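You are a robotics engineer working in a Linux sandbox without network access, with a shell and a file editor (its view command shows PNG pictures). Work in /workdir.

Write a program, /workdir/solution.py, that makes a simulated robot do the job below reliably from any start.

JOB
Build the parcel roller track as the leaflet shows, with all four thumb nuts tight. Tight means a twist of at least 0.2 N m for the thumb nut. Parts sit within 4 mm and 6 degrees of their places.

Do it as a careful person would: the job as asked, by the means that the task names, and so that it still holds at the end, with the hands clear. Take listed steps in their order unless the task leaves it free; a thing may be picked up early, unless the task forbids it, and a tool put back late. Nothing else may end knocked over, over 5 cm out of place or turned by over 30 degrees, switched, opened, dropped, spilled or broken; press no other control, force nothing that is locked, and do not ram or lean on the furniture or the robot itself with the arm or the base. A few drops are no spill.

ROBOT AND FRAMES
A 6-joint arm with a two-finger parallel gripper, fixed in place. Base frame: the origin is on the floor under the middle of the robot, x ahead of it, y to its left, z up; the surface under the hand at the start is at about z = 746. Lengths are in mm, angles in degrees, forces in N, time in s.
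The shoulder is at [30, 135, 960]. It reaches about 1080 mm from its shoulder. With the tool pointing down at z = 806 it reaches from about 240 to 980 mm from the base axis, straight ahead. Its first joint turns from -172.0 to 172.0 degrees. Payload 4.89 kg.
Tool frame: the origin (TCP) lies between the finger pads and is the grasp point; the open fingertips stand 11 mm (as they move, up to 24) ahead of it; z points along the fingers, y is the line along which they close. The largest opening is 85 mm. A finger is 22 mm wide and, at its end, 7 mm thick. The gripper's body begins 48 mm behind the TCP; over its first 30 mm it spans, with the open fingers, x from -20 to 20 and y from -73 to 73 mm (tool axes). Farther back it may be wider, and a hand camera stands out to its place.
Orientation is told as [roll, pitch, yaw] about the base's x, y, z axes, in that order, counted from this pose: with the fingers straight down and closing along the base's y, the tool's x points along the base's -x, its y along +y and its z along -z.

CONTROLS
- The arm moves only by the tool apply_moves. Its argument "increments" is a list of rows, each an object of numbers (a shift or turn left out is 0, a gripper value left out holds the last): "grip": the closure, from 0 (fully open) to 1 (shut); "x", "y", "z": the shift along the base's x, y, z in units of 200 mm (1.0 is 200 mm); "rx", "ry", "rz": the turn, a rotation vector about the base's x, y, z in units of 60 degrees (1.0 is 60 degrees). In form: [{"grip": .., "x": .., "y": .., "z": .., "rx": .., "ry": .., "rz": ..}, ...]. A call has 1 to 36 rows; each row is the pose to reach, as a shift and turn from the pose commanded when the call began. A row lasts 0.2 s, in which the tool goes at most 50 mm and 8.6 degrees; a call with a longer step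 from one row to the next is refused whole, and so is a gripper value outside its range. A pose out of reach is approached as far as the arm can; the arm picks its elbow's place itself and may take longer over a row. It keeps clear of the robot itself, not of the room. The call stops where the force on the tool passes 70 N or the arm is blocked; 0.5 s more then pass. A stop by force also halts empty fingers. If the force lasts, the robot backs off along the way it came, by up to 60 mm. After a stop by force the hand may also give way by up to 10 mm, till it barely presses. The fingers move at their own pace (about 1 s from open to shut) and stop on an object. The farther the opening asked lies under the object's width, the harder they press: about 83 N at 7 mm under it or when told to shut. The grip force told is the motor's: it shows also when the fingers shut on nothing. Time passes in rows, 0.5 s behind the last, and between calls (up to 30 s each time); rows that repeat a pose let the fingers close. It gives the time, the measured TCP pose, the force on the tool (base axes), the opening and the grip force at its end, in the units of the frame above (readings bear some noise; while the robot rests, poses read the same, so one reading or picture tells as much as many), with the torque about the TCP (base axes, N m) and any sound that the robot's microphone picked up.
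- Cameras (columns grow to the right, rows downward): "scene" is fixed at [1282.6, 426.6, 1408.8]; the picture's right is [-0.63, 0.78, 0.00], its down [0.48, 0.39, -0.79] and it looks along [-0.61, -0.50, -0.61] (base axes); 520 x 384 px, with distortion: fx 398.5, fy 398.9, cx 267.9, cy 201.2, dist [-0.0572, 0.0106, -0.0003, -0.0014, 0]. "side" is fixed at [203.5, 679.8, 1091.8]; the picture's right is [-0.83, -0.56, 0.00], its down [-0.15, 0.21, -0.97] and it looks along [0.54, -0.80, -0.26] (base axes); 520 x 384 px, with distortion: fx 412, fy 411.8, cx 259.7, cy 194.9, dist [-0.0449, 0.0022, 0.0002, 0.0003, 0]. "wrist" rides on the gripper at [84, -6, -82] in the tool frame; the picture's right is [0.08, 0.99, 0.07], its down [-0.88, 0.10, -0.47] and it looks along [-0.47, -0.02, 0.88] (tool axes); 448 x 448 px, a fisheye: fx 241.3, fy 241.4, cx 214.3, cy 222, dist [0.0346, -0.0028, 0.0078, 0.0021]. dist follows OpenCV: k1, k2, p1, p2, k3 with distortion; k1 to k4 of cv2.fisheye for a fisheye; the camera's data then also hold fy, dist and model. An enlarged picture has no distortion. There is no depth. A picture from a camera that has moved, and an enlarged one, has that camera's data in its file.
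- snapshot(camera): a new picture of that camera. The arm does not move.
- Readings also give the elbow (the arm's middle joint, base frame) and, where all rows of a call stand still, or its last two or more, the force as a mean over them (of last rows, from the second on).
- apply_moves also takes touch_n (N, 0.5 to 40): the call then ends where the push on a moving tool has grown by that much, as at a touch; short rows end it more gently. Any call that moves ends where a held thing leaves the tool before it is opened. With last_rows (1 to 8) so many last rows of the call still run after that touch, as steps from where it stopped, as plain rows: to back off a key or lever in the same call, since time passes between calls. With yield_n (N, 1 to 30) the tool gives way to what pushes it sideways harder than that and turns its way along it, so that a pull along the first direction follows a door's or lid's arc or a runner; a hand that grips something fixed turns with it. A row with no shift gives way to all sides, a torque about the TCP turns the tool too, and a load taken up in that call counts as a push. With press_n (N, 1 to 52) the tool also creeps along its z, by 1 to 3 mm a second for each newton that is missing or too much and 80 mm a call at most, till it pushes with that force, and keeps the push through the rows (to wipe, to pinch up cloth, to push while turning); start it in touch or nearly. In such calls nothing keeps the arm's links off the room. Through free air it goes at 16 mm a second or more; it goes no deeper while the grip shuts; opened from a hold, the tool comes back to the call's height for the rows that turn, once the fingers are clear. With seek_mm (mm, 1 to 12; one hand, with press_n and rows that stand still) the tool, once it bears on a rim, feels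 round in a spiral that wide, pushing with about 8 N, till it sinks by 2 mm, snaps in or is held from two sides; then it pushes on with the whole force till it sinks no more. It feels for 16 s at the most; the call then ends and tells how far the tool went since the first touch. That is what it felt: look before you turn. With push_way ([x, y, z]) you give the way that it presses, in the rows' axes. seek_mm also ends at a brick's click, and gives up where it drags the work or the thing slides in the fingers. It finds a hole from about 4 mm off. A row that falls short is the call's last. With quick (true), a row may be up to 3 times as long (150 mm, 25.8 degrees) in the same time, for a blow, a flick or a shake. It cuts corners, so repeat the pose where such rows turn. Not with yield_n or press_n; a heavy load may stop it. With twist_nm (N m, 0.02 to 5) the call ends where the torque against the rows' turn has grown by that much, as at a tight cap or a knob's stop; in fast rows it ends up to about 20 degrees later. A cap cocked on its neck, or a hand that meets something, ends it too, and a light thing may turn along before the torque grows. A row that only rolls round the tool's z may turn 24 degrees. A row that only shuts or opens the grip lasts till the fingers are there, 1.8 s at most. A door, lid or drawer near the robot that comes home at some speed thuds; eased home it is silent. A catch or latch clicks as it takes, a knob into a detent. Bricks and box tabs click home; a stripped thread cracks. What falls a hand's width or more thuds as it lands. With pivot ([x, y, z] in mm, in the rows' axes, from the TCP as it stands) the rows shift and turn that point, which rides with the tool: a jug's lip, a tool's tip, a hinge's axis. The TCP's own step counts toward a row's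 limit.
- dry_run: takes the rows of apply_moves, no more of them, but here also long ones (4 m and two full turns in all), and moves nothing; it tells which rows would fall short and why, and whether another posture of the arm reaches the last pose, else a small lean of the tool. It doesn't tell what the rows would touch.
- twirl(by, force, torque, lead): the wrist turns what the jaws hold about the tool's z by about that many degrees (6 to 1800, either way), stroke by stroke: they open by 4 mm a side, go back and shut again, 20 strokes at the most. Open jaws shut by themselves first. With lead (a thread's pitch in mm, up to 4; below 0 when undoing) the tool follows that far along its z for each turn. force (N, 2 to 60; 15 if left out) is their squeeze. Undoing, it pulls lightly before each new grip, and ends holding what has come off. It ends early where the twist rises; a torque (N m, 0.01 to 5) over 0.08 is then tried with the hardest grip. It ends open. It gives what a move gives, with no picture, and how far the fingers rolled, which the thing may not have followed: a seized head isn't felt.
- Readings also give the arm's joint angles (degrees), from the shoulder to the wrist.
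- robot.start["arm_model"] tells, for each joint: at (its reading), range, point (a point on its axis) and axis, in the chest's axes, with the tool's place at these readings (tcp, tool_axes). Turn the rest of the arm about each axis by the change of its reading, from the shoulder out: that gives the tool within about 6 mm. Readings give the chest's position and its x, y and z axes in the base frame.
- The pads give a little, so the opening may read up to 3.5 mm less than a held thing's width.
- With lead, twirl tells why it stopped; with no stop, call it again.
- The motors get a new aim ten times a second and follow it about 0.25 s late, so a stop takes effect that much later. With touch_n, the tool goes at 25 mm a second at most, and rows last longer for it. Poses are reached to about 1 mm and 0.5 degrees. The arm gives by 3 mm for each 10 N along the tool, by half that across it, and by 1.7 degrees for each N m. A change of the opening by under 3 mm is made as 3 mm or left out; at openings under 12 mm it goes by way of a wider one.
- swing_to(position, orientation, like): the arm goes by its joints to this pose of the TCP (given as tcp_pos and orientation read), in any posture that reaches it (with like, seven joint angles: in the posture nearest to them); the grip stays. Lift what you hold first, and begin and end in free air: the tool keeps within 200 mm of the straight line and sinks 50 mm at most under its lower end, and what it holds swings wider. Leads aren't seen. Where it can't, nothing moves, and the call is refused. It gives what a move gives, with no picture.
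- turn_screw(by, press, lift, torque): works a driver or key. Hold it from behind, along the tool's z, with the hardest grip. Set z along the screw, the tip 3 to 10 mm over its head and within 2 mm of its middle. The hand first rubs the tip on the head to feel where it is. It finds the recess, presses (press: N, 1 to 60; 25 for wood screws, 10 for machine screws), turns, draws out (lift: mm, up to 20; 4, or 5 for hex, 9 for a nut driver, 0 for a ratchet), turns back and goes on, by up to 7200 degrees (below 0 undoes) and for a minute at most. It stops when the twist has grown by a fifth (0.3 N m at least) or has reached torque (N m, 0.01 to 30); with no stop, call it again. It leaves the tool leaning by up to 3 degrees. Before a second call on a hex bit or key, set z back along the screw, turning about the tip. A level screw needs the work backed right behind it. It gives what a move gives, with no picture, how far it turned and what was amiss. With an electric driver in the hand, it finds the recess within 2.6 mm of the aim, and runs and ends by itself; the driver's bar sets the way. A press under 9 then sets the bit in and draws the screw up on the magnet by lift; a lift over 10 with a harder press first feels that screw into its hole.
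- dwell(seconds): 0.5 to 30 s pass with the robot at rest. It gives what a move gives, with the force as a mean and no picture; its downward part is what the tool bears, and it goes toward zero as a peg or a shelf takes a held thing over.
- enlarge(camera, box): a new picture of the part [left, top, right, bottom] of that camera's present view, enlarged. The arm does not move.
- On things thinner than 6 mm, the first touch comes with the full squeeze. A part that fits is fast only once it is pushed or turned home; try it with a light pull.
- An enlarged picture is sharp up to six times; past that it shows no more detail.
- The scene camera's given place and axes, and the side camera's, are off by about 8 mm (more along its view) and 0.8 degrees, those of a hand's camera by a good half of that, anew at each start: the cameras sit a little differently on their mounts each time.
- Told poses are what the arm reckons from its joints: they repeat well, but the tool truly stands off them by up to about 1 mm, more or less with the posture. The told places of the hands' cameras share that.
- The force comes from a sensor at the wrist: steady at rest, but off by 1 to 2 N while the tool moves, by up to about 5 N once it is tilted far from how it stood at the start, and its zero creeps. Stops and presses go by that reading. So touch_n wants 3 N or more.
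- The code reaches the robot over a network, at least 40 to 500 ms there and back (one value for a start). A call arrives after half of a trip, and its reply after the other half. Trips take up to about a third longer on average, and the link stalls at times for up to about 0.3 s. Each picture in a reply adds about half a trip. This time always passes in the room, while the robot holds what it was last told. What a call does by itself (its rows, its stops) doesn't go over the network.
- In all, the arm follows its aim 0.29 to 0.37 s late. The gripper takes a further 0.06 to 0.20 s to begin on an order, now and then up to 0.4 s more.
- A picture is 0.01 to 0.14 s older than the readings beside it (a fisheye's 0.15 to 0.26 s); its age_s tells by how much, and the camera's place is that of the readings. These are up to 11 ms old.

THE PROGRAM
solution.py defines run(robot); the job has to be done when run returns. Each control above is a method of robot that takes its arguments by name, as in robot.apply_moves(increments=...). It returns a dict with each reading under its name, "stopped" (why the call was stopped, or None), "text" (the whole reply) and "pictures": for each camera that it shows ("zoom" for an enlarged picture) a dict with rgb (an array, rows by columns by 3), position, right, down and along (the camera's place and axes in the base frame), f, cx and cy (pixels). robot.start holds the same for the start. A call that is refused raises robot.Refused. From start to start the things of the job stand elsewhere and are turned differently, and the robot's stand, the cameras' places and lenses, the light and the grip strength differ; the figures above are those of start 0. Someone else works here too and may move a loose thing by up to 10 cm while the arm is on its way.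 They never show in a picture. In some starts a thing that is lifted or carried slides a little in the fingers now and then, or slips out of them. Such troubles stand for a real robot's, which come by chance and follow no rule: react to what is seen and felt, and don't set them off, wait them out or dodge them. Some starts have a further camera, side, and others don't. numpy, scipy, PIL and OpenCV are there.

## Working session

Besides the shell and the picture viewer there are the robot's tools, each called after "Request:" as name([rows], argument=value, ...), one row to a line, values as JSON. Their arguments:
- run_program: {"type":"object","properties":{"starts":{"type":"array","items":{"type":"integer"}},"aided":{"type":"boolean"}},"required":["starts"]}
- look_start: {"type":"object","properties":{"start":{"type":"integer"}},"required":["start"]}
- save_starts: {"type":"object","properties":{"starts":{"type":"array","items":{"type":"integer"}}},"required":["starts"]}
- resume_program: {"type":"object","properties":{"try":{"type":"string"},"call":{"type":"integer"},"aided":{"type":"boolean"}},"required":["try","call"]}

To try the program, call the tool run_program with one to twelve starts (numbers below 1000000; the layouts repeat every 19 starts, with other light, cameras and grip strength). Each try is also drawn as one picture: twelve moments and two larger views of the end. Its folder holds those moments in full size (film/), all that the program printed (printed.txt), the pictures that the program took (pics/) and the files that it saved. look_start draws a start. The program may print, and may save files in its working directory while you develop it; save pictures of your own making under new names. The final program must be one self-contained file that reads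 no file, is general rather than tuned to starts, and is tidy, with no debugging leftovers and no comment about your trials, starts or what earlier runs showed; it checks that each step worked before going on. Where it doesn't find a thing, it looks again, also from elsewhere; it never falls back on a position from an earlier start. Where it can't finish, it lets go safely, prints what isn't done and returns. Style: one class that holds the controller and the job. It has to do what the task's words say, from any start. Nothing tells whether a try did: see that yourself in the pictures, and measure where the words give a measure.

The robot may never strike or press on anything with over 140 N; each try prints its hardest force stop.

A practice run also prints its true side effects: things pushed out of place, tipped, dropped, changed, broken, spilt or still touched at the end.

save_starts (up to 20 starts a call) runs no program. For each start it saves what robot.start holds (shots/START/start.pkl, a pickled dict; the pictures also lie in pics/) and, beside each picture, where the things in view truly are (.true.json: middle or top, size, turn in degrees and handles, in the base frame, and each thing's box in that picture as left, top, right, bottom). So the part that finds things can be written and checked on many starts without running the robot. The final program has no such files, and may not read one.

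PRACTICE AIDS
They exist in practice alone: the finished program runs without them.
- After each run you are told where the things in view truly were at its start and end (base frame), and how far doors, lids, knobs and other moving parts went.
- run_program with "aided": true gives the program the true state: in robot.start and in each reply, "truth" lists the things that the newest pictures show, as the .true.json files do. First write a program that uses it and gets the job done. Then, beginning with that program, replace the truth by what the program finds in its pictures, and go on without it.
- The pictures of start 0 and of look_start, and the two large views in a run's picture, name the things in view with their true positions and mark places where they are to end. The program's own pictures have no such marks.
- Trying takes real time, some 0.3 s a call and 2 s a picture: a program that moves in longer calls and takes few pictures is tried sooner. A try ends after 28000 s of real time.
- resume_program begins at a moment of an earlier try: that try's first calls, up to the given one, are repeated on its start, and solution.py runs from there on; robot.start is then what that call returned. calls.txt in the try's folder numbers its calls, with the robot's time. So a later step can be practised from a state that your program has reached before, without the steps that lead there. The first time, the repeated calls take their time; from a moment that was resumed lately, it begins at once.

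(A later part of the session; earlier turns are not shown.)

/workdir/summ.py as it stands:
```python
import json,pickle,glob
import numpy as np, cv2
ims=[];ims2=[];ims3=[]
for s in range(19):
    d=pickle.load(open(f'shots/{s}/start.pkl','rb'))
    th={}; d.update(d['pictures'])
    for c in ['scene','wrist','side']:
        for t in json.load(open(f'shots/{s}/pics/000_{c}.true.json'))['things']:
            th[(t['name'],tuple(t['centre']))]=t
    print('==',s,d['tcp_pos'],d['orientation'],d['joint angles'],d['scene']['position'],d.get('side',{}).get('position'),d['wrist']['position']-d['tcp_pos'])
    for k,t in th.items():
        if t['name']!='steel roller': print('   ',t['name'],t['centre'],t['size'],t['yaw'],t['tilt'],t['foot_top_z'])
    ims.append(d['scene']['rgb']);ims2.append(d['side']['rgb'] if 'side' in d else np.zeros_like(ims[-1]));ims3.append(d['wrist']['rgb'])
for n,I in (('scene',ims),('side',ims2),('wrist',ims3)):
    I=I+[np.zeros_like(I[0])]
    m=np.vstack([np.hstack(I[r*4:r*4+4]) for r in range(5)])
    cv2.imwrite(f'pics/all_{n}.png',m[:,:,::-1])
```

View /workdir/pics/all_scene.png

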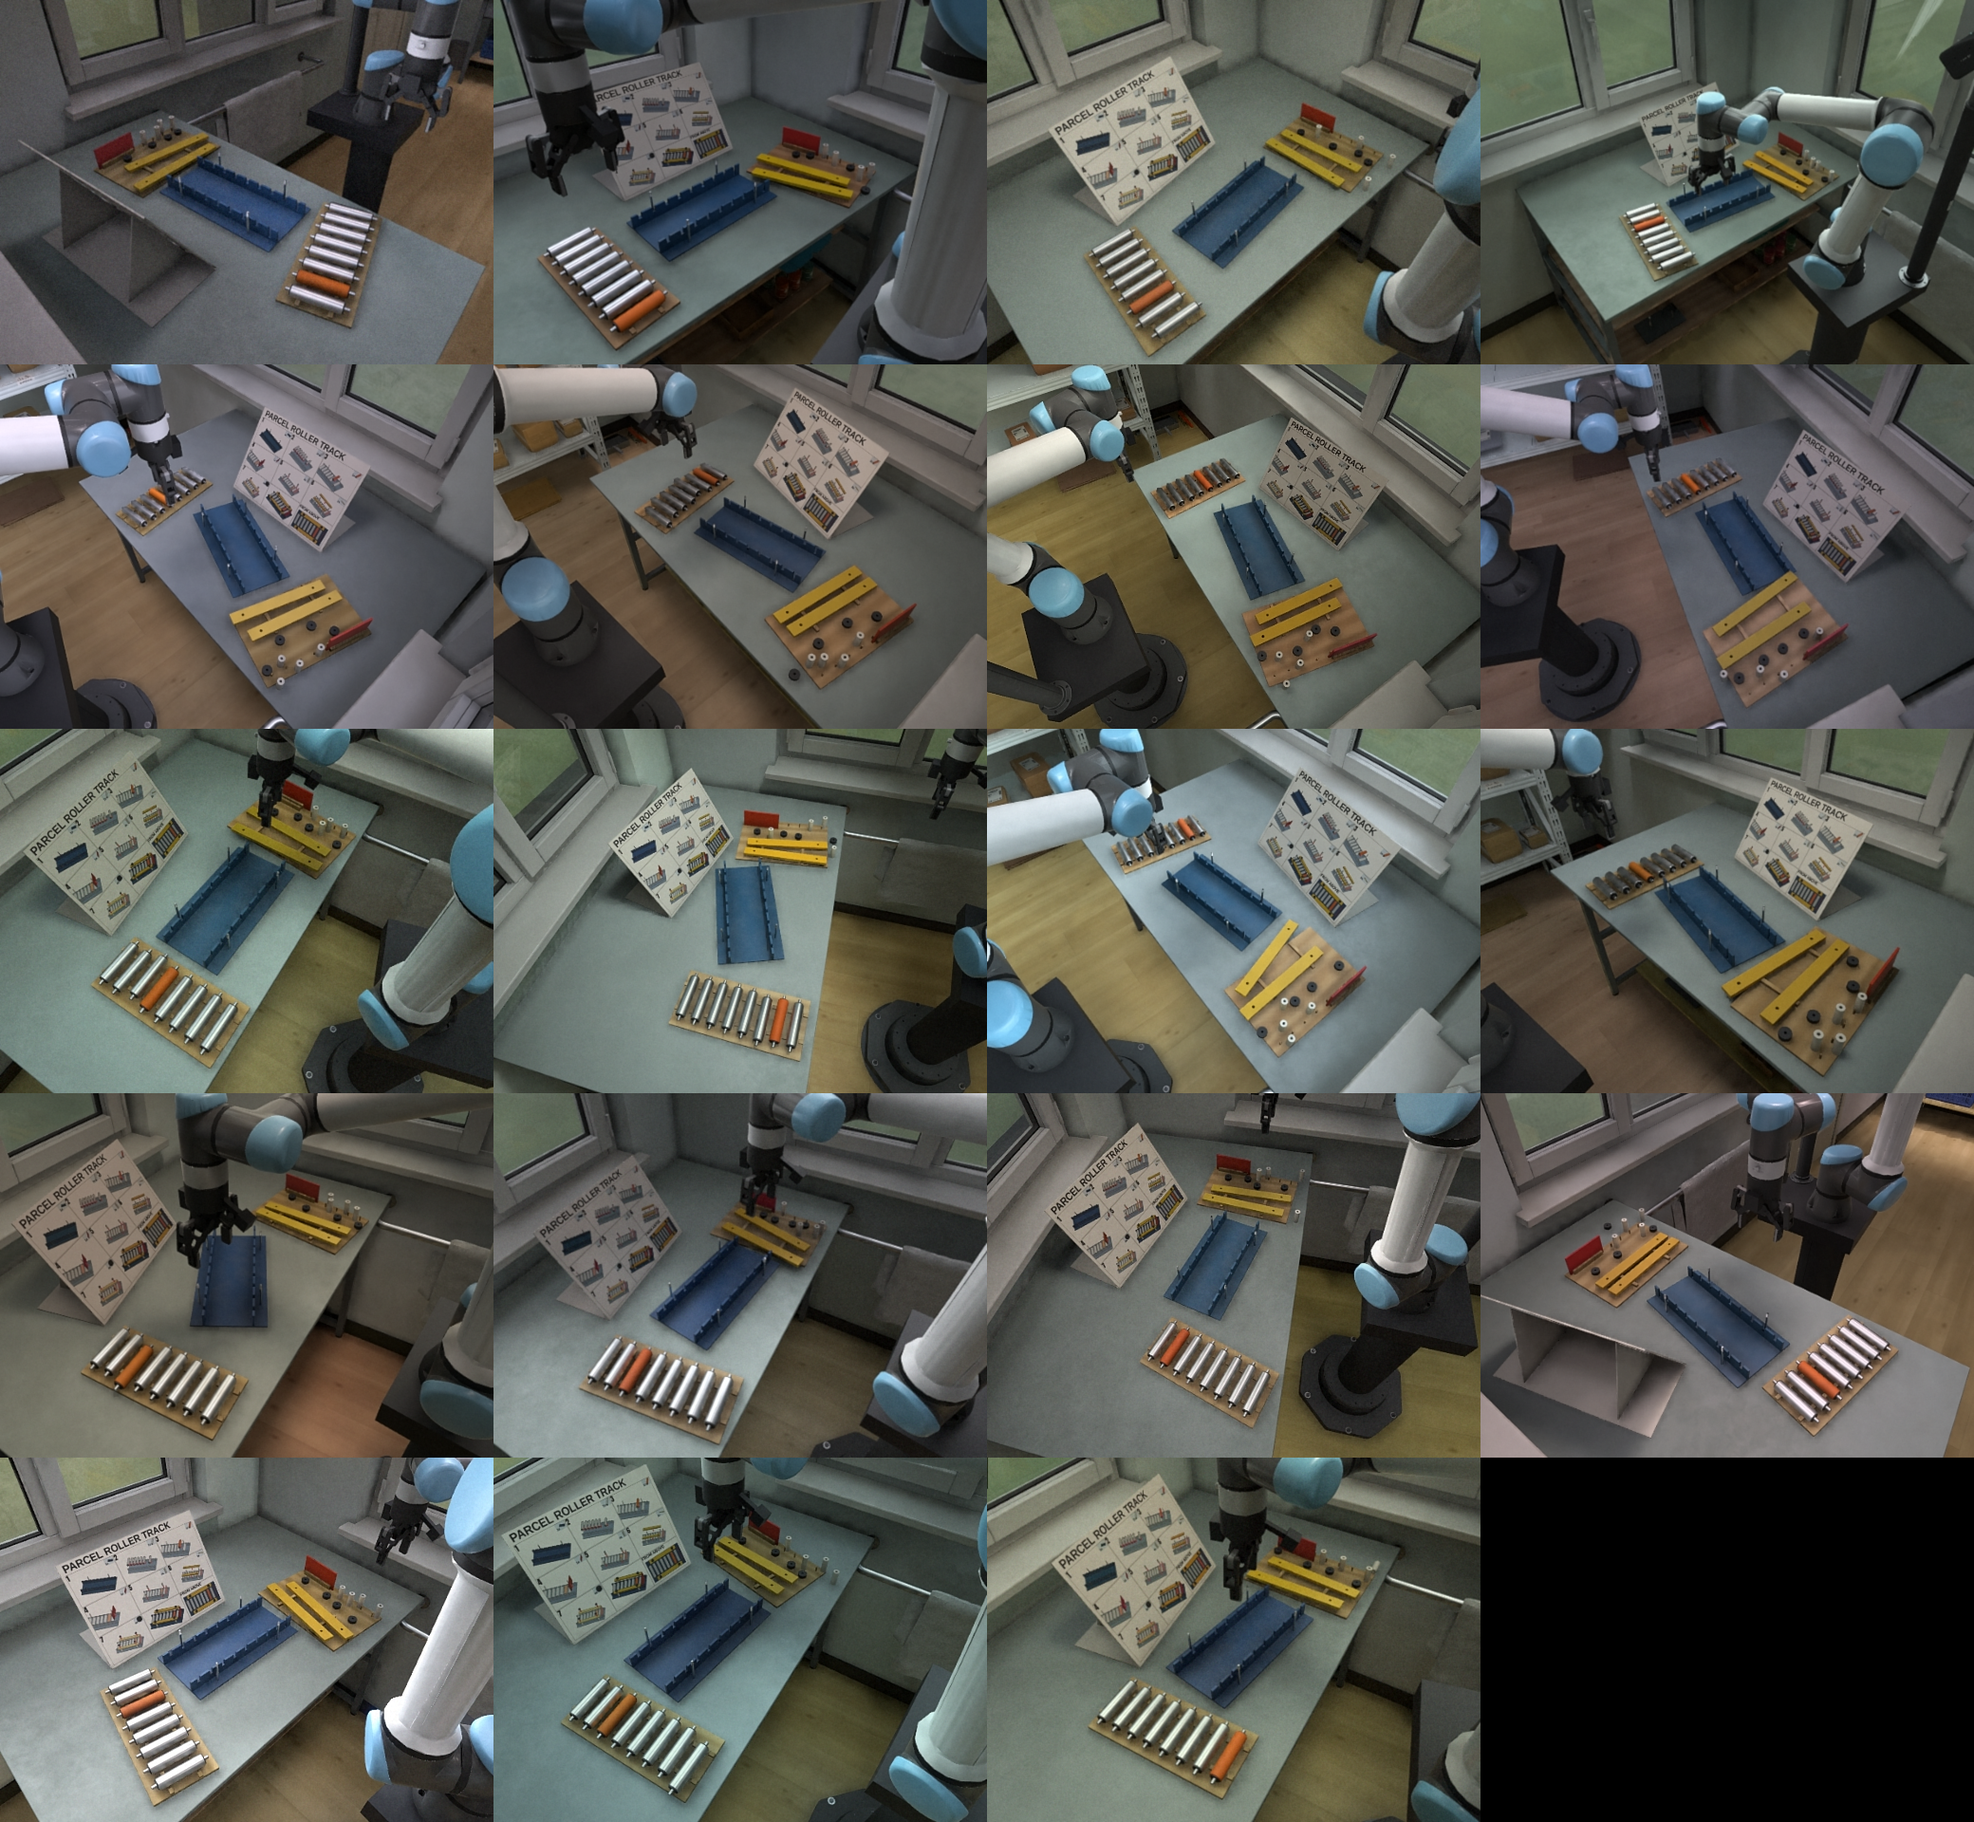

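```bash
cd /workdir && python3 summ.py | tail -70; cat > solution.py <<'E'
def run(robot):
    r=robot.enlarge(camera='scene',box=[0,0,230,230])
    print(r['text']); print({k:v for k,v in r['pictures']['zoom'].items() if k!='rgb'}, r['pictures']['zoom']['rgb'].shape)
    for b in ([10,40,110,140],[90,10,190,110],[40,110,140,210],[110,80,210,180],[210,50,350,190],[120,140,300,290]):
        r=robot.enlarge(camera='scene',box=b)
        print(r['text']); print(r['pictures']['zoom']['rgb'].shape)
E
```

```text
== 12 [539.5, 151.5, 994.8] [0.1, 0.0, 0.1] [2.0, 2.9, 0.0, 109.2, 112.1, 89.9, 1.9] [ 111.3  602.  1480.1] [  52.  1131.2 1182.9] [-75.9   2.3  81.4]
    track frame [636.0, -25.0, 781.0] [351.0, 181.0, 73.0] -54.0 0 [744.0, 817.0]
    brake roller [614.0, 333.0, 765.0] [26.0, 26.0, 127.0] -170.0 90 [750.0, 779.0]
    spacer [490.0, -449.0, 774.0] [17.0, 17.0, 44.0] -34.0 0 [752.0, 796.0]
    spacer [529.0, -466.0, 774.0] [17.0, 17.0, 44.0] -25.0 0 [752.0, 796.0]
    spacer [577.0, -445.0, 774.0] [17.0, 17.0, 44.0] 59.0 0 [752.0, 796.0]
    spacer [591.0, -472.0, 774.0] [17.0, 17.0, 44.0] 163.0 0 [752.0, 796.0]
    guide rail [608.0, -298.0, 766.0] [277.0, 31.0, 9.0] -180.0 0 [761.0, 770.0]
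    guide rail [606.0, -352.0, 766.0] [277.0, 31.0, 9.0] -176.0 0 [761.0, 770.0]
    end stop [695.0, -469.0, 784.0] [6.0, 127.0, 65.0] -92.0 0 [752.0, 816.0]
== 13 [558.2, -53.6, 1073.6] [0.0, -0.1, 0.0] [-21.7, -0.4, 0.0, 100.7, 100.3, 90.0, -21.7] [ 214.6  576.6 1549.3] [-319.6 1255.9 1532.1] [-84.1  -4.1  81.4]
    track frame [652.0, -10.0, 792.0] [388.0, 200.0, 81.0] -89.0 0 [751.0, 832.0]
    brake roller [648.0, 334.0, 774.0] [29.0, 29.0, 141.0] -165.0 90 [757.0, 790.0]
    spacer [516.0, -417.0, 784.0] [18.0, 18.0, 49.0] 67.0 0 [760.0, 809.0]
    spacer [523.0, -385.0, 784.0] [18.0, 18.0, 49.0] -7.0 0 [760.0, 809.0]
    spacer [574.0, -366.0, 784.0] [18.0, 18.0, 49.0] 12.0 0 [760.0, 809.0]
    spacer [677.0, -441.0, 784.0] [18.0, 18.0, 49.0] -170.0 0 [760.0, 809.0]
    guide rail [649.0, -237.0, 775.0] [306.0, 35.0, 10.0] 176.0 0 [770.0, 780.0]
    guide rail [662.0, -322.0, 775.0] [306.0, 35.0, 10.0] -8.0 0 [770.0, 780.0]
    end stop [776.0, -422.0, 795.0] [6.0, 141.0, 71.0] 97.0 0 [760.0, 831.0]
== 14 [537.5, -320.0, 1049.1] [0.0, 0.0, 0.0] [-47.3, 10.4, 0.0, 92.4, 102.8, 90.0, -47.3] [ 411.3  628.7 1629.5] [ 279.3  884.2 1096.4] [-76.7   3.3  79.2]
    track frame [606.0, 6.0, 791.0] [359.0, 185.0, 75.0] -101.0 0 [753.0, 828.0]
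    brake roller [639.0, 312.0, 774.0] [26.0, 26.0, 131.0] -15.0 90 [759.0, 789.0]
    spacer [400.0, -232.0, 776.0] [17.0, 17.0, 45.0] 54.0 0 [753.0, 799.0]
    spacer [411.0, -444.0, 776.0] [17.0, 17.0, 45.0] 10.0 0 [753.0, 799.0]
    spacer [533.0, -417.0, 784.0] [17.0, 17.0, 45.0] -57.0 0 [761.0, 806.0]
    spacer [563.0, -400.0, 784.0] [17.0, 17.0, 45.0] -106.0 0 [761.0, 806.0]
    guide rail [588.0, -241.0, 775.0] [284.0, 32.0, 9.0] -3.0 0 [771.0, 780.0]
    guide rail [572.0, -303.0, 775.0] [284.0, 32.0, 9.0] -178.0 0 [771.0, 780.0]
    end stop [665.0, -419.0, 794.0] [6.0, 131.0, 66.0] 87.0 0 [761.0, 827.0]
== 15 [550.4, -13.8, 1022.2] [0.1, -0.1, 0.0] [-17.5, -0.2, 0.0, 108.2, 108.1, 89.9, -17.5] [1208.1  309.6 1571.1] [ -55.9  480.8 1232.5] [-80.2   0.7  75.9]
    track frame [660.0, -61.0, 796.0] [362.0, 187.0, 75.0] -104.0 0 [758.0, 834.0]
    brake roller [677.0, 237.0, 779.0] [27.0, 27.0, 131.0] 165.0 90 [764.0, 794.0]
    spacer [428.0, -524.0, 781.0] [17.0, 17.0, 46.0] 83.0 0 [758.0, 804.0]
    spacer [497.0, -459.0, 789.0] [17.0, 17.0, 46.0] 35.0 0 [766.0, 812.0]
    spacer [511.0, -525.0, 789.0] [17.0, 17.0, 46.0] 149.0 0 [766.0, 812.0]
    spacer [589.0, -490.0, 789.0] [17.0, 17.0, 46.0] -126.0 0 [766.0, 812.0]
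    guide rail [609.0, -346.0, 780.0] [286.0, 32.0, 10.0] -180.0 0 [776.0, 785.0]
    guide rail [612.0, -393.0, 780.0] [286.0, 32.0, 10.0] 179.0 0 [776.0, 785.0]
    end stop [696.0, -511.0, 799.0] [6.0, 131.0, 67.0] 89.0 0 [766.0, 833.0]
== 16 [503.0, -290.8, 1019.7] [0.0, 0.0, 0.0] [-47.9, 5.4, 0.0, 102.6, 108.0, 90.0, -47.9] [  86.4  499.  1529.3] [-340.2 1314.4 1437.7] [-74.3  -4.3  76.4]
    track frame [704.0, 70.0, 785.0] [374.0, 193.0, 78.0] -84.0 0 [746.0, 824.0]
    brake roller [654.0, 372.0, 767.0] [28.0, 28.0, 136.0] 176.0 90 [752.0, 783.0]
    spacer [525.0, -364.0, 778.0] [18.0, 18.0, 47.0] -140.0 0 [754.0, 801.0]
    spacer [589.0, -359.0, 778.0] [18.0, 18.0, 47.0] 87.0 0 [754.0, 801.0]
    spacer [616.0, -340.0, 778.0] [18.0, 18.0, 47.0] -5.0 0 [754.0, 801.0]
    spacer [657.0, -341.0, 778.0] [18.0, 18.0, 47.0] -2.0 0 [754.0, 801.0]
    guide rail [685.0, -174.0, 769.0] [295.0, 33.0, 10.0] -5.0 0 [764.0, 774.0]
    guide rail [653.0, -230.0, 769.0] [295.0, 33.0, 10.0] 173.0 0 [764.0, 774.0]
    end stop [767.0, -352.0, 788.0] [6.0, 136.0, 69.0] 91.0 0 [754.0, 823.0]
== 17 [625.3, -10.1, 1047.7] [0.1, 0.0, 0.0] [-14.8, 9.2, 0.0, 94.1, 103.2, 90.0, -14.7] [ 238.8  515.4 1544.1] [  16.7 -569.8 1295.3] [-73.5   2.4  77.2]
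    track frame [672.0, 24.0, 795.0] [358.0, 185.0, 74.0] -93.0 0 [758.0, 832.0]
    brake roller [666.0, 316.0, 778.0] [26.0, 26.0, 130.0] -174.0 90 [763.0, 793.0]
    spacer [541.0, -386.0, 788.0] [17.0, 17.0, 45.0] -112.0 0 [765.0, 811.0]
    spacer [593.0, -361.0, 788.0] [17.0, 17.0, 45.0] 51.0 0 [765.0, 811.0]
    spacer [495.0, -364.0, 780.0] [17.0, 17.0, 45.0] 157.0 0 [758.0, 803.0]
    spacer [678.0, -406.0, 788.0] [17.0, 17.0, 45.0] 88.0 0 [765.0, 811.0]
    guide rail [726.0, -239.0, 779.0] [282.0, 32.0, 9.0] 172.0 0 [775.0, 784.0]
    guide rail [719.0, -296.0, 779.0] [282.0, 32.0, 9.0] 175.0 0 [775.0, 784.0]
    end stop [776.0, -418.0, 798.0] [6.0, 130.0, 66.0] 80.0 0 [765.0, 831.0]
== 18 [541.7, -150.9, 1031.4] [0.0, 0.0, 0.0] [-32.8, 1.5, 0.0, 105.0, 106.5, 90.0, -32.8] [ 349.2  410.4 1502.4] [ 758.3  590.2 1066.4] [-81.8  -6.1  82.8]
    track frame [577.0, -249.0, 782.0] [356.0, 184.0, 74.0] -112.0 0 [745.0, 819.0]
    brake roller [509.0, 60.0, 765.0] [26.0, 26.0, 129.0] 169.0 90 [750.0, 780.0]
    spacer [313.0, -577.0, 775.0] [17.0, 17.0, 45.0] 122.0 0 [752.0, 797.0]
    spacer [294.0, -649.0, 753.0] [17.0, 17.0, 45.0] 169.0 90 [742.0, 764.0]
    spacer [389.0, -604.0, 775.0] [17.0, 17.0, 45.0] -21.0 0 [752.0, 797.0]
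    spacer [449.0, -620.0, 775.0] [17.0, 17.0, 45.0] 101.0 0 [752.0, 797.0]
    guide rail [502.0, -466.0, 766.0] [281.0, 32.0, 9.0] 167.0 0 [762.0, 771.0]
    guide rail [463.0, -531.0, 766.0] [281.0, 32.0, 9.0] 162.0 0 [762.0, 771.0]
    end stop [535.0, -642.0, 785.0] [6.0, 129.0, 66.0] 72.0 0 [752.0, 818.0]
```

Request:
run_program(starts=[17], aided=true)

```text
start 17: the program ran to its end; ended at 2 s after 7 calls; force stops 0; side effects: none; picture: runs/002_start17/film.png
truly, at the start (base frame, mm): track frame middle [672.0, 24.0, 795.0], turned -93.0 degrees; steel roller middle [705.0, 320.0, 778.0], turned 6.0 degrees; steel roller middle [509.0, 299.0, 778.0], turned 6.0 degrees; steel roller middle [587.0, 308.0, 778.0], turned 6.0 degrees; steel roller middle [627.0, 312.0, 778.0], turned 6.0 degrees; steel roller middle [467.0, 312.0, 778.0], turned -176.0 degrees; steel roller middle [548.0, 304.0, 778.0], turned 6.0 degrees; brake roller middle [666.0, 316.0, 778.0], turned -174.0 degrees; steel roller middle [745.0, 324.0, 778.0], turned 6.0 degrees; spacer middle [541.0, -386.0, 788.0], turned -112.0 degrees; spacer middle [593.0, -361.0, 788.0], turned 51.0 degrees; spacer middle [495.0, -364.0, 780.0], turned 157.0 degrees; spacer middle [678.0, -406.0, 788.0], turned 88.0 degrees; guide rail middle [726.0, -239.0, 779.0], turned 172.0 degrees; guide rail middle [719.0, -296.0, 779.0], turned 175.0 degrees; end stop middle [776.0, -418.0, 798.0], turned 80.0 degrees
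truly, at the end (base frame, mm): track frame middle [672.0, 24.0, 795.0], turned -93.0 degrees; steel roller middle [705.0, 320.0, 778.0], turned 6.0 degrees; steel roller middle [509.0, 299.0, 778.0], turned 6.0 degrees; steel roller middle [587.0, 308.0, 778.0], turned 6.0 degrees; steel roller middle [627.0, 312.0, 778.0], turned 6.0 degrees; steel roller middle [467.0, 312.0, 778.0], turned -176.0 degrees; steel roller middle [548.0, 304.0, 778.0], turned 6.0 degrees; brake roller middle [666.0, 316.0, 778.0], turned -174.0 degrees; steel roller middle [745.0, 324.0, 778.0], turned 6.0 degrees; spacer middle [541.0, -386.0, 788.0], turned -112.0 degrees; spacer middle [593.0, -361.0, 788.0], turned 51.0 degrees; spacer middle [495.0, -364.0, 780.0], turned 157.0 degrees; spacer middle [678.0, -406.0, 788.0], turned 88.0 degrees; guide rail middle [726.0, -239.0, 779.0], turned 172.0 degrees; guide rail middle [719.0, -296.0, 779.0], turned 175.0 degrees; end stop middle [776.0, -418.0, 798.0], turned 80.0 degrees
1.63 times; it has an f, cx and cy of its own
{'position': array([ 238.8,  515.4, 1544.1]), 'right': array([-0.7917, -0.611 ,  0.    ]), 'down': array([-0.4801,  0.622 , -0.6186]), 'along': array([ 0.3779, -0.4897, -0.7857]), 'f': 692.4, 'cx': 458.6, 'cy': 324.9, 'age_s': 0.063} (385, 520, 3)
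3.72 times; it has an f, cx and cy of its own
(385, 520, 3)
3.73 times; it has an f, cx and cy of its own
(385, 520, 3)
3.78 times; it has an f, cx and cy of its own
(385, 520, 3)
3.80 times; it has an f, cx and cy of its own
(385, 520, 3)
2.72 times; it has an f, cx and cy of its own
(385, 520, 3)
2.54 times; it has an f, cx and cy of its own
(385, 520, 3)
```

```bash
cd /workdir && ls -R runs/002_start17 | head -60; cat runs/002_start17/calls.txt; cat > mont.py <<'E'
import sys,cv2,numpy as np
# mont.py out cols scale files...
out,cols,sc=sys.argv[1],int(sys.argv[2]),float(sys.argv[3])
I=[cv2.imread(f) for f in sys.argv[4:]]
I=[cv2.resize(i,None,fx=sc,fy=sc,interpolation=cv2.INTER_CUBIC if sc>1 else cv2.INTER_AREA) for i in I]
h=max(i.shape[0] for i in I);w=max(i.shape[1] for i in I)
rows=(len(I)+cols-1)//cols
M=np.zeros((rows*h,cols*w,3),np.uint8)
for k,i in enumerate(I):
    cv2.putText(i,sys.argv[4+k].split('/')[-1][:14],(3,12),0,0.4,(0,255,255),1)
    M[k//cols*h:k//cols*h+i.shape[0],k%cols*w:k%cols*w+i.shape[1]]=i
cv2.imwrite(out,M)
E
python3 mont.py pics/m.png 2 1.7 runs/002_start17/pics/00[2-7]_zoom.png
```

```text
runs/002_start17:
calls.txt
film
film.png
pics
printed.txt
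solution.py

runs/002_start17/film:
00_0s.png
01_0s.png
02_0s.png
03_0s.png
04_0s.png
05_0s.png
06_2s.png
07_2s.png
08_2s.png
09_2s.png
10_2s.png
11_2s.png

runs/002_start17/pics:
000_scene.json
000_scene.png
000_side.json
000_side.png
000_wrist.json
000_wrist.png
001_zoom.json
001_zoom.png
002_zoom.json
002_zoom.png
003_zoom.json
003_zoom.png
004_zoom.json
004_zoom.png
005_zoom.json
005_zoom.png
006_zoom.json
006_zoom.png
007_zoom.json
007_zoom.png
1 0.1 s enlarge
2 0.3 s enlarge
3 0.6 s enlarge
4 0.8 s enlarge
5 1.1 s enlarge
6 1.3 s enlarge
7 1.5 s enlarge
```

View /workdir/pics/m.png

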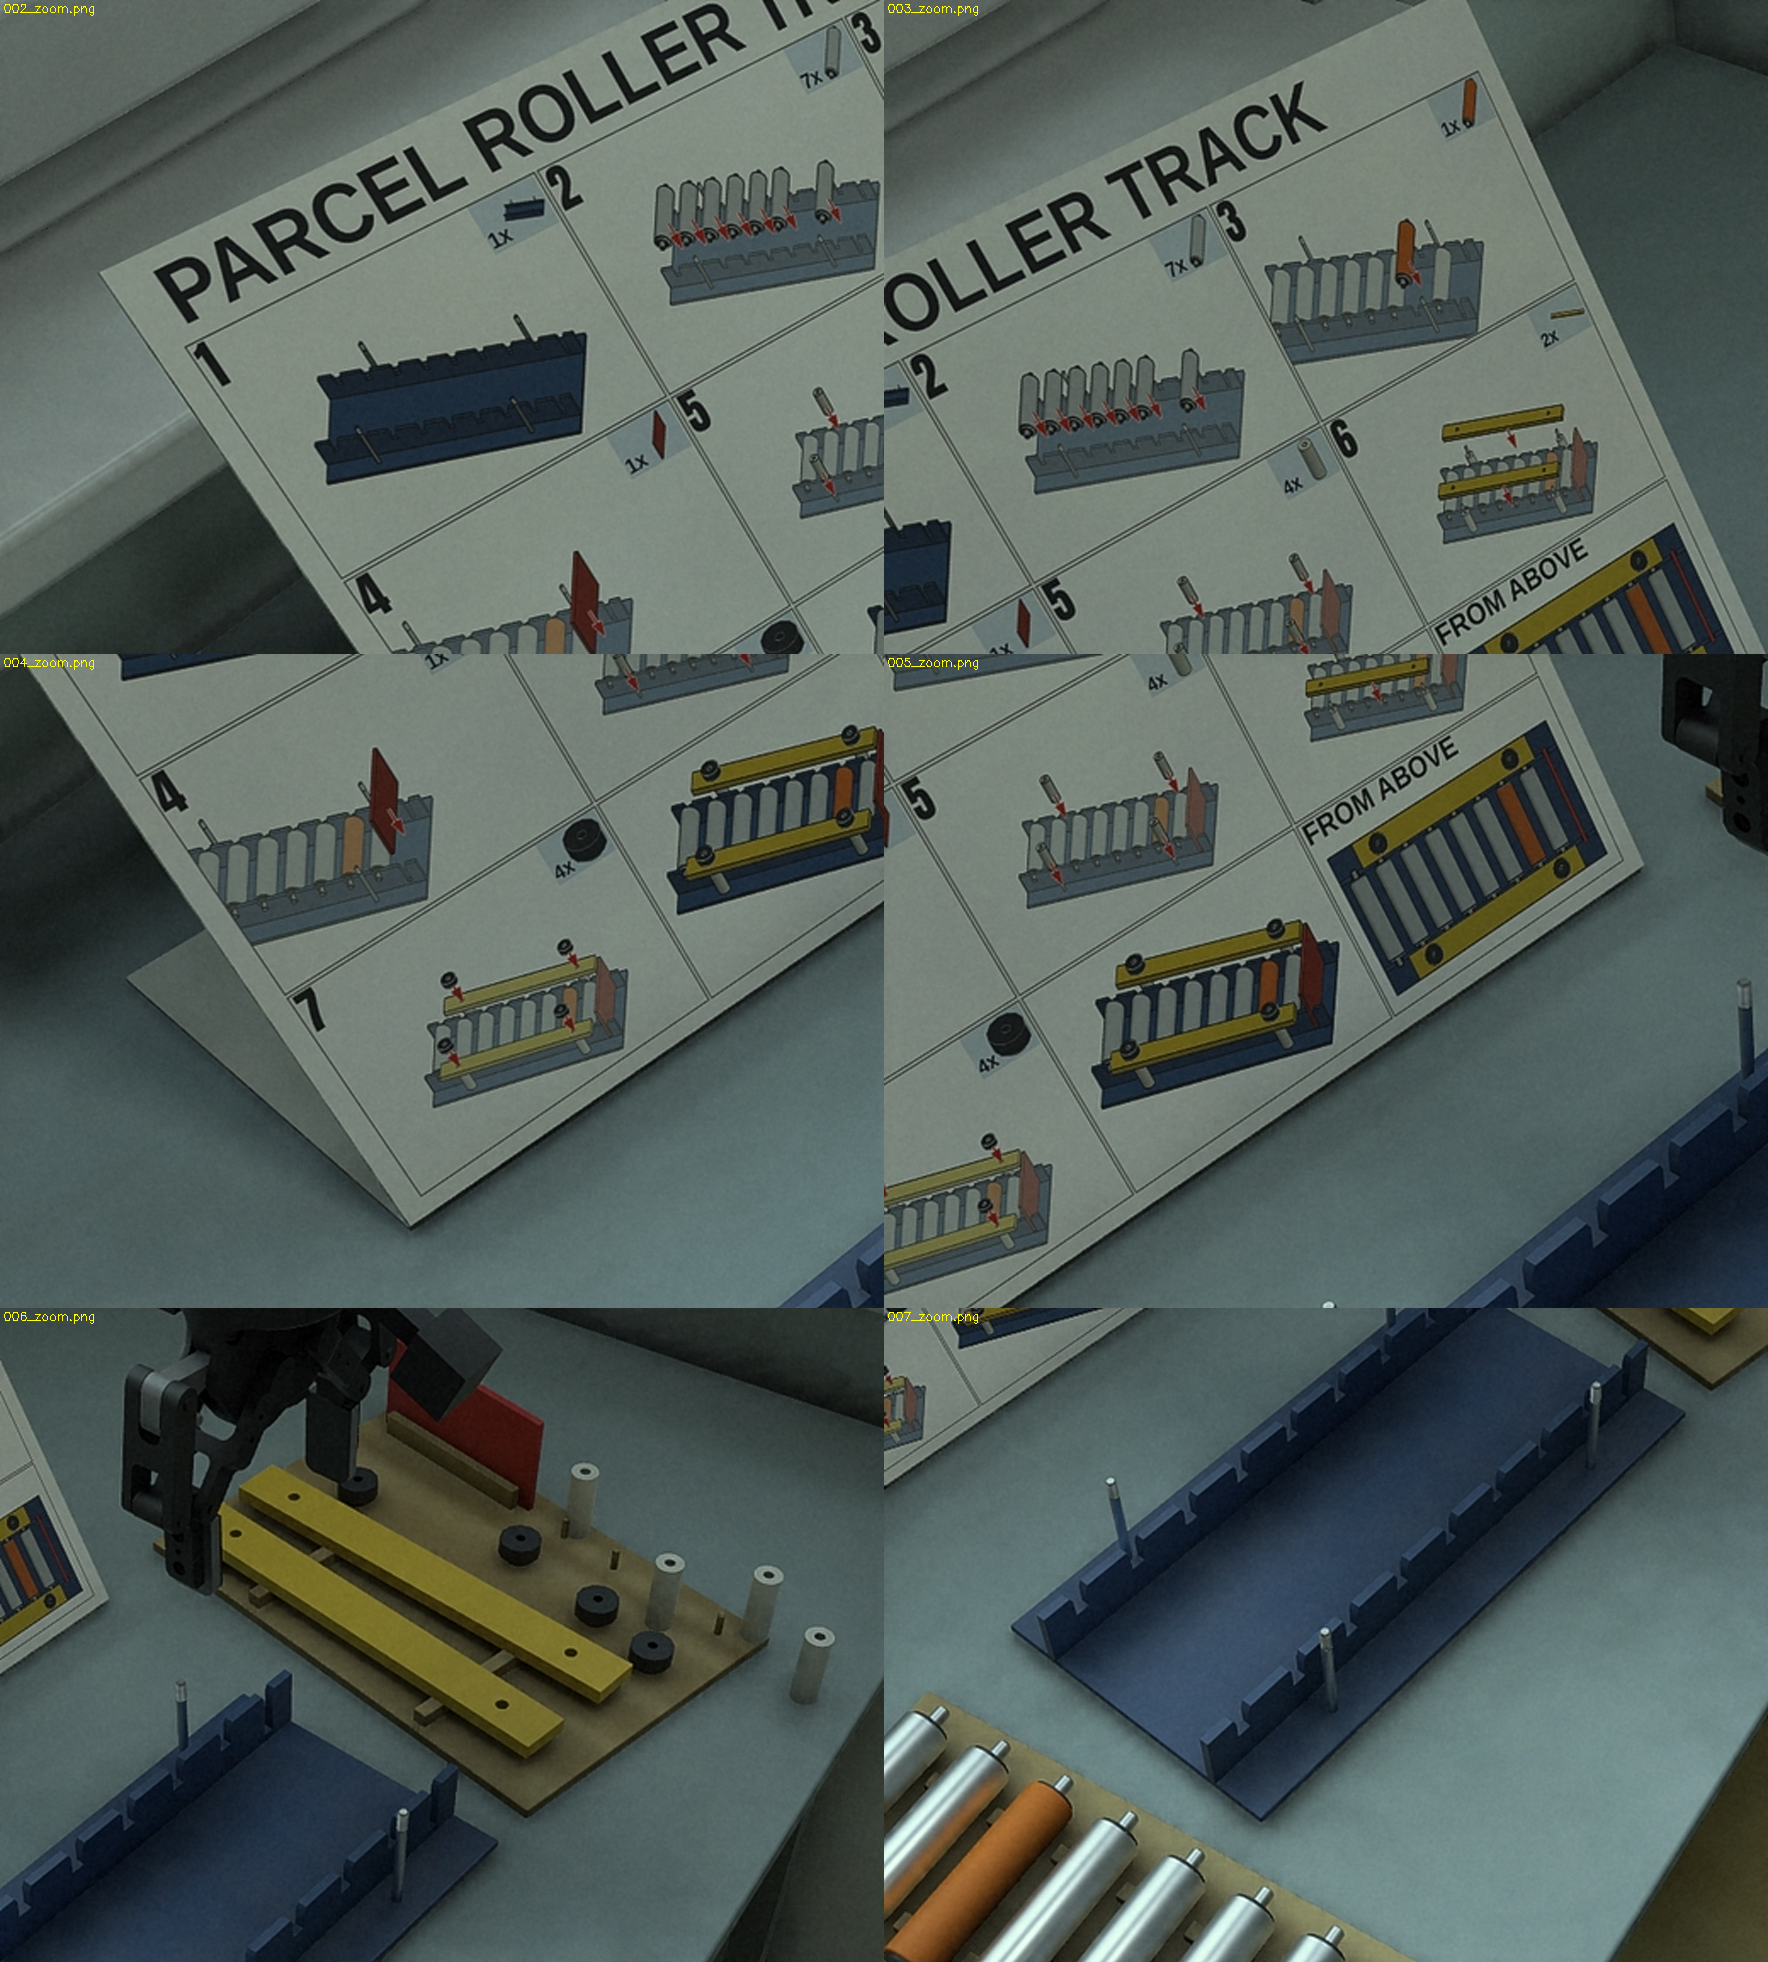

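Request:
look_start(start=18)

```text
t: 0.0
tcp_pos: [541.7, -150.9, 1031.4]
orientation: [0.0, 0.0, 0.0]
ft_force: [0.0, 0.0, 0.0]
wrist_torque: [0.0, 0.0, 0.0]
gripper_width: 85.2
grasp_force: 0.2
joint angles: [-32.8, 1.5, 0.0, 105.0, 106.5, 90.0, -32.8]
elbow: [73.0, 0.1, 1385.1]
chest position: [0.1, -0.0, 959.8]
chest axes: [[1.0, 0.0002, 0.0], [-0.0002, 1.0, 0.0], [0.0, 0.0, 1.0]]
pictures: runs/003_start18/pics/000_scene.png, runs/003_start18/pics/000_wrist.png, runs/003_start18/pics/000_side.png
```

Request:
save_starts(starts=[19,20,21,22,23,24,25,26,27,28,29,30,31,32,33,34,35,36,37,38])

```text
shots/19: start.pkl, pics/000_scene.true.json, pics/000_wrist.true.json, pics/000_side.true.json
shots/20: start.pkl, pics/000_scene.true.json, pics/000_wrist.true.json, pics/000_side.true.json
shots/21: start.pkl, pics/000_scene.true.json, pics/000_wrist.true.json, pics/000_side.true.json
shots/22: start.pkl, pics/000_scene.true.json, pics/000_wrist.true.json, pics/000_side.true.json
shots/23: start.pkl, pics/000_scene.true.json, pics/000_wrist.true.json, pics/000_side.true.json
shots/24: start.pkl, pics/000_scene.true.json, pics/000_wrist.true.json, pics/000_side.true.json
shots/25: start.pkl, pics/000_scene.true.json, pics/000_wrist.true.json, pics/000_side.true.json
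shots/26: start.pkl, pics/000_scene.true.json, pics/000_wrist.true.json, pics/000_side.true.json
shots/27: start.pkl, pics/000_scene.true.json, pics/000_wrist.true.json, pics/000_side.true.json
shots/28: start.pkl, pics/000_scene.true.json, pics/000_wrist.true.json, pics/000_side.true.json
shots/29: start.pkl, pics/000_scene.true.json, pics/000_wrist.true.json, pics/000_side.true.json
shots/30: start.pkl, pics/000_scene.true.json, pics/000_wrist.true.json, pics/000_side.true.json
shots/31: start.pkl, pics/000_scene.true.json, pics/000_wrist.true.json, pics/000_side.true.json
shots/32: start.pkl, pics/000_scene.true.json, pics/000_wrist.true.json, pics/000_side.true.json
shots/33: start.pkl, pics/000_scene.true.json, pics/000_wrist.true.json, pics/000_side.true.json
shots/34: start.pkl, pics/000_scene.true.json, pics/000_wrist.true.json, pics/000_side.true.json
shots/35: start.pkl, pics/000_scene.true.json, pics/000_wrist.true.json, pics/000_side.true.json
shots/36: start.pkl, pics/000_scene.true.json, pics/000_wrist.true.json, pics/000_side.true.json
shots/37: start.pkl, pics/000_scene.true.json, pics/000_wrist.true.json, pics/000_side.true.json
shots/38: start.pkl, pics/000_scene.true.json, pics/000_wrist.true.json, pics/000_side.true.json
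```

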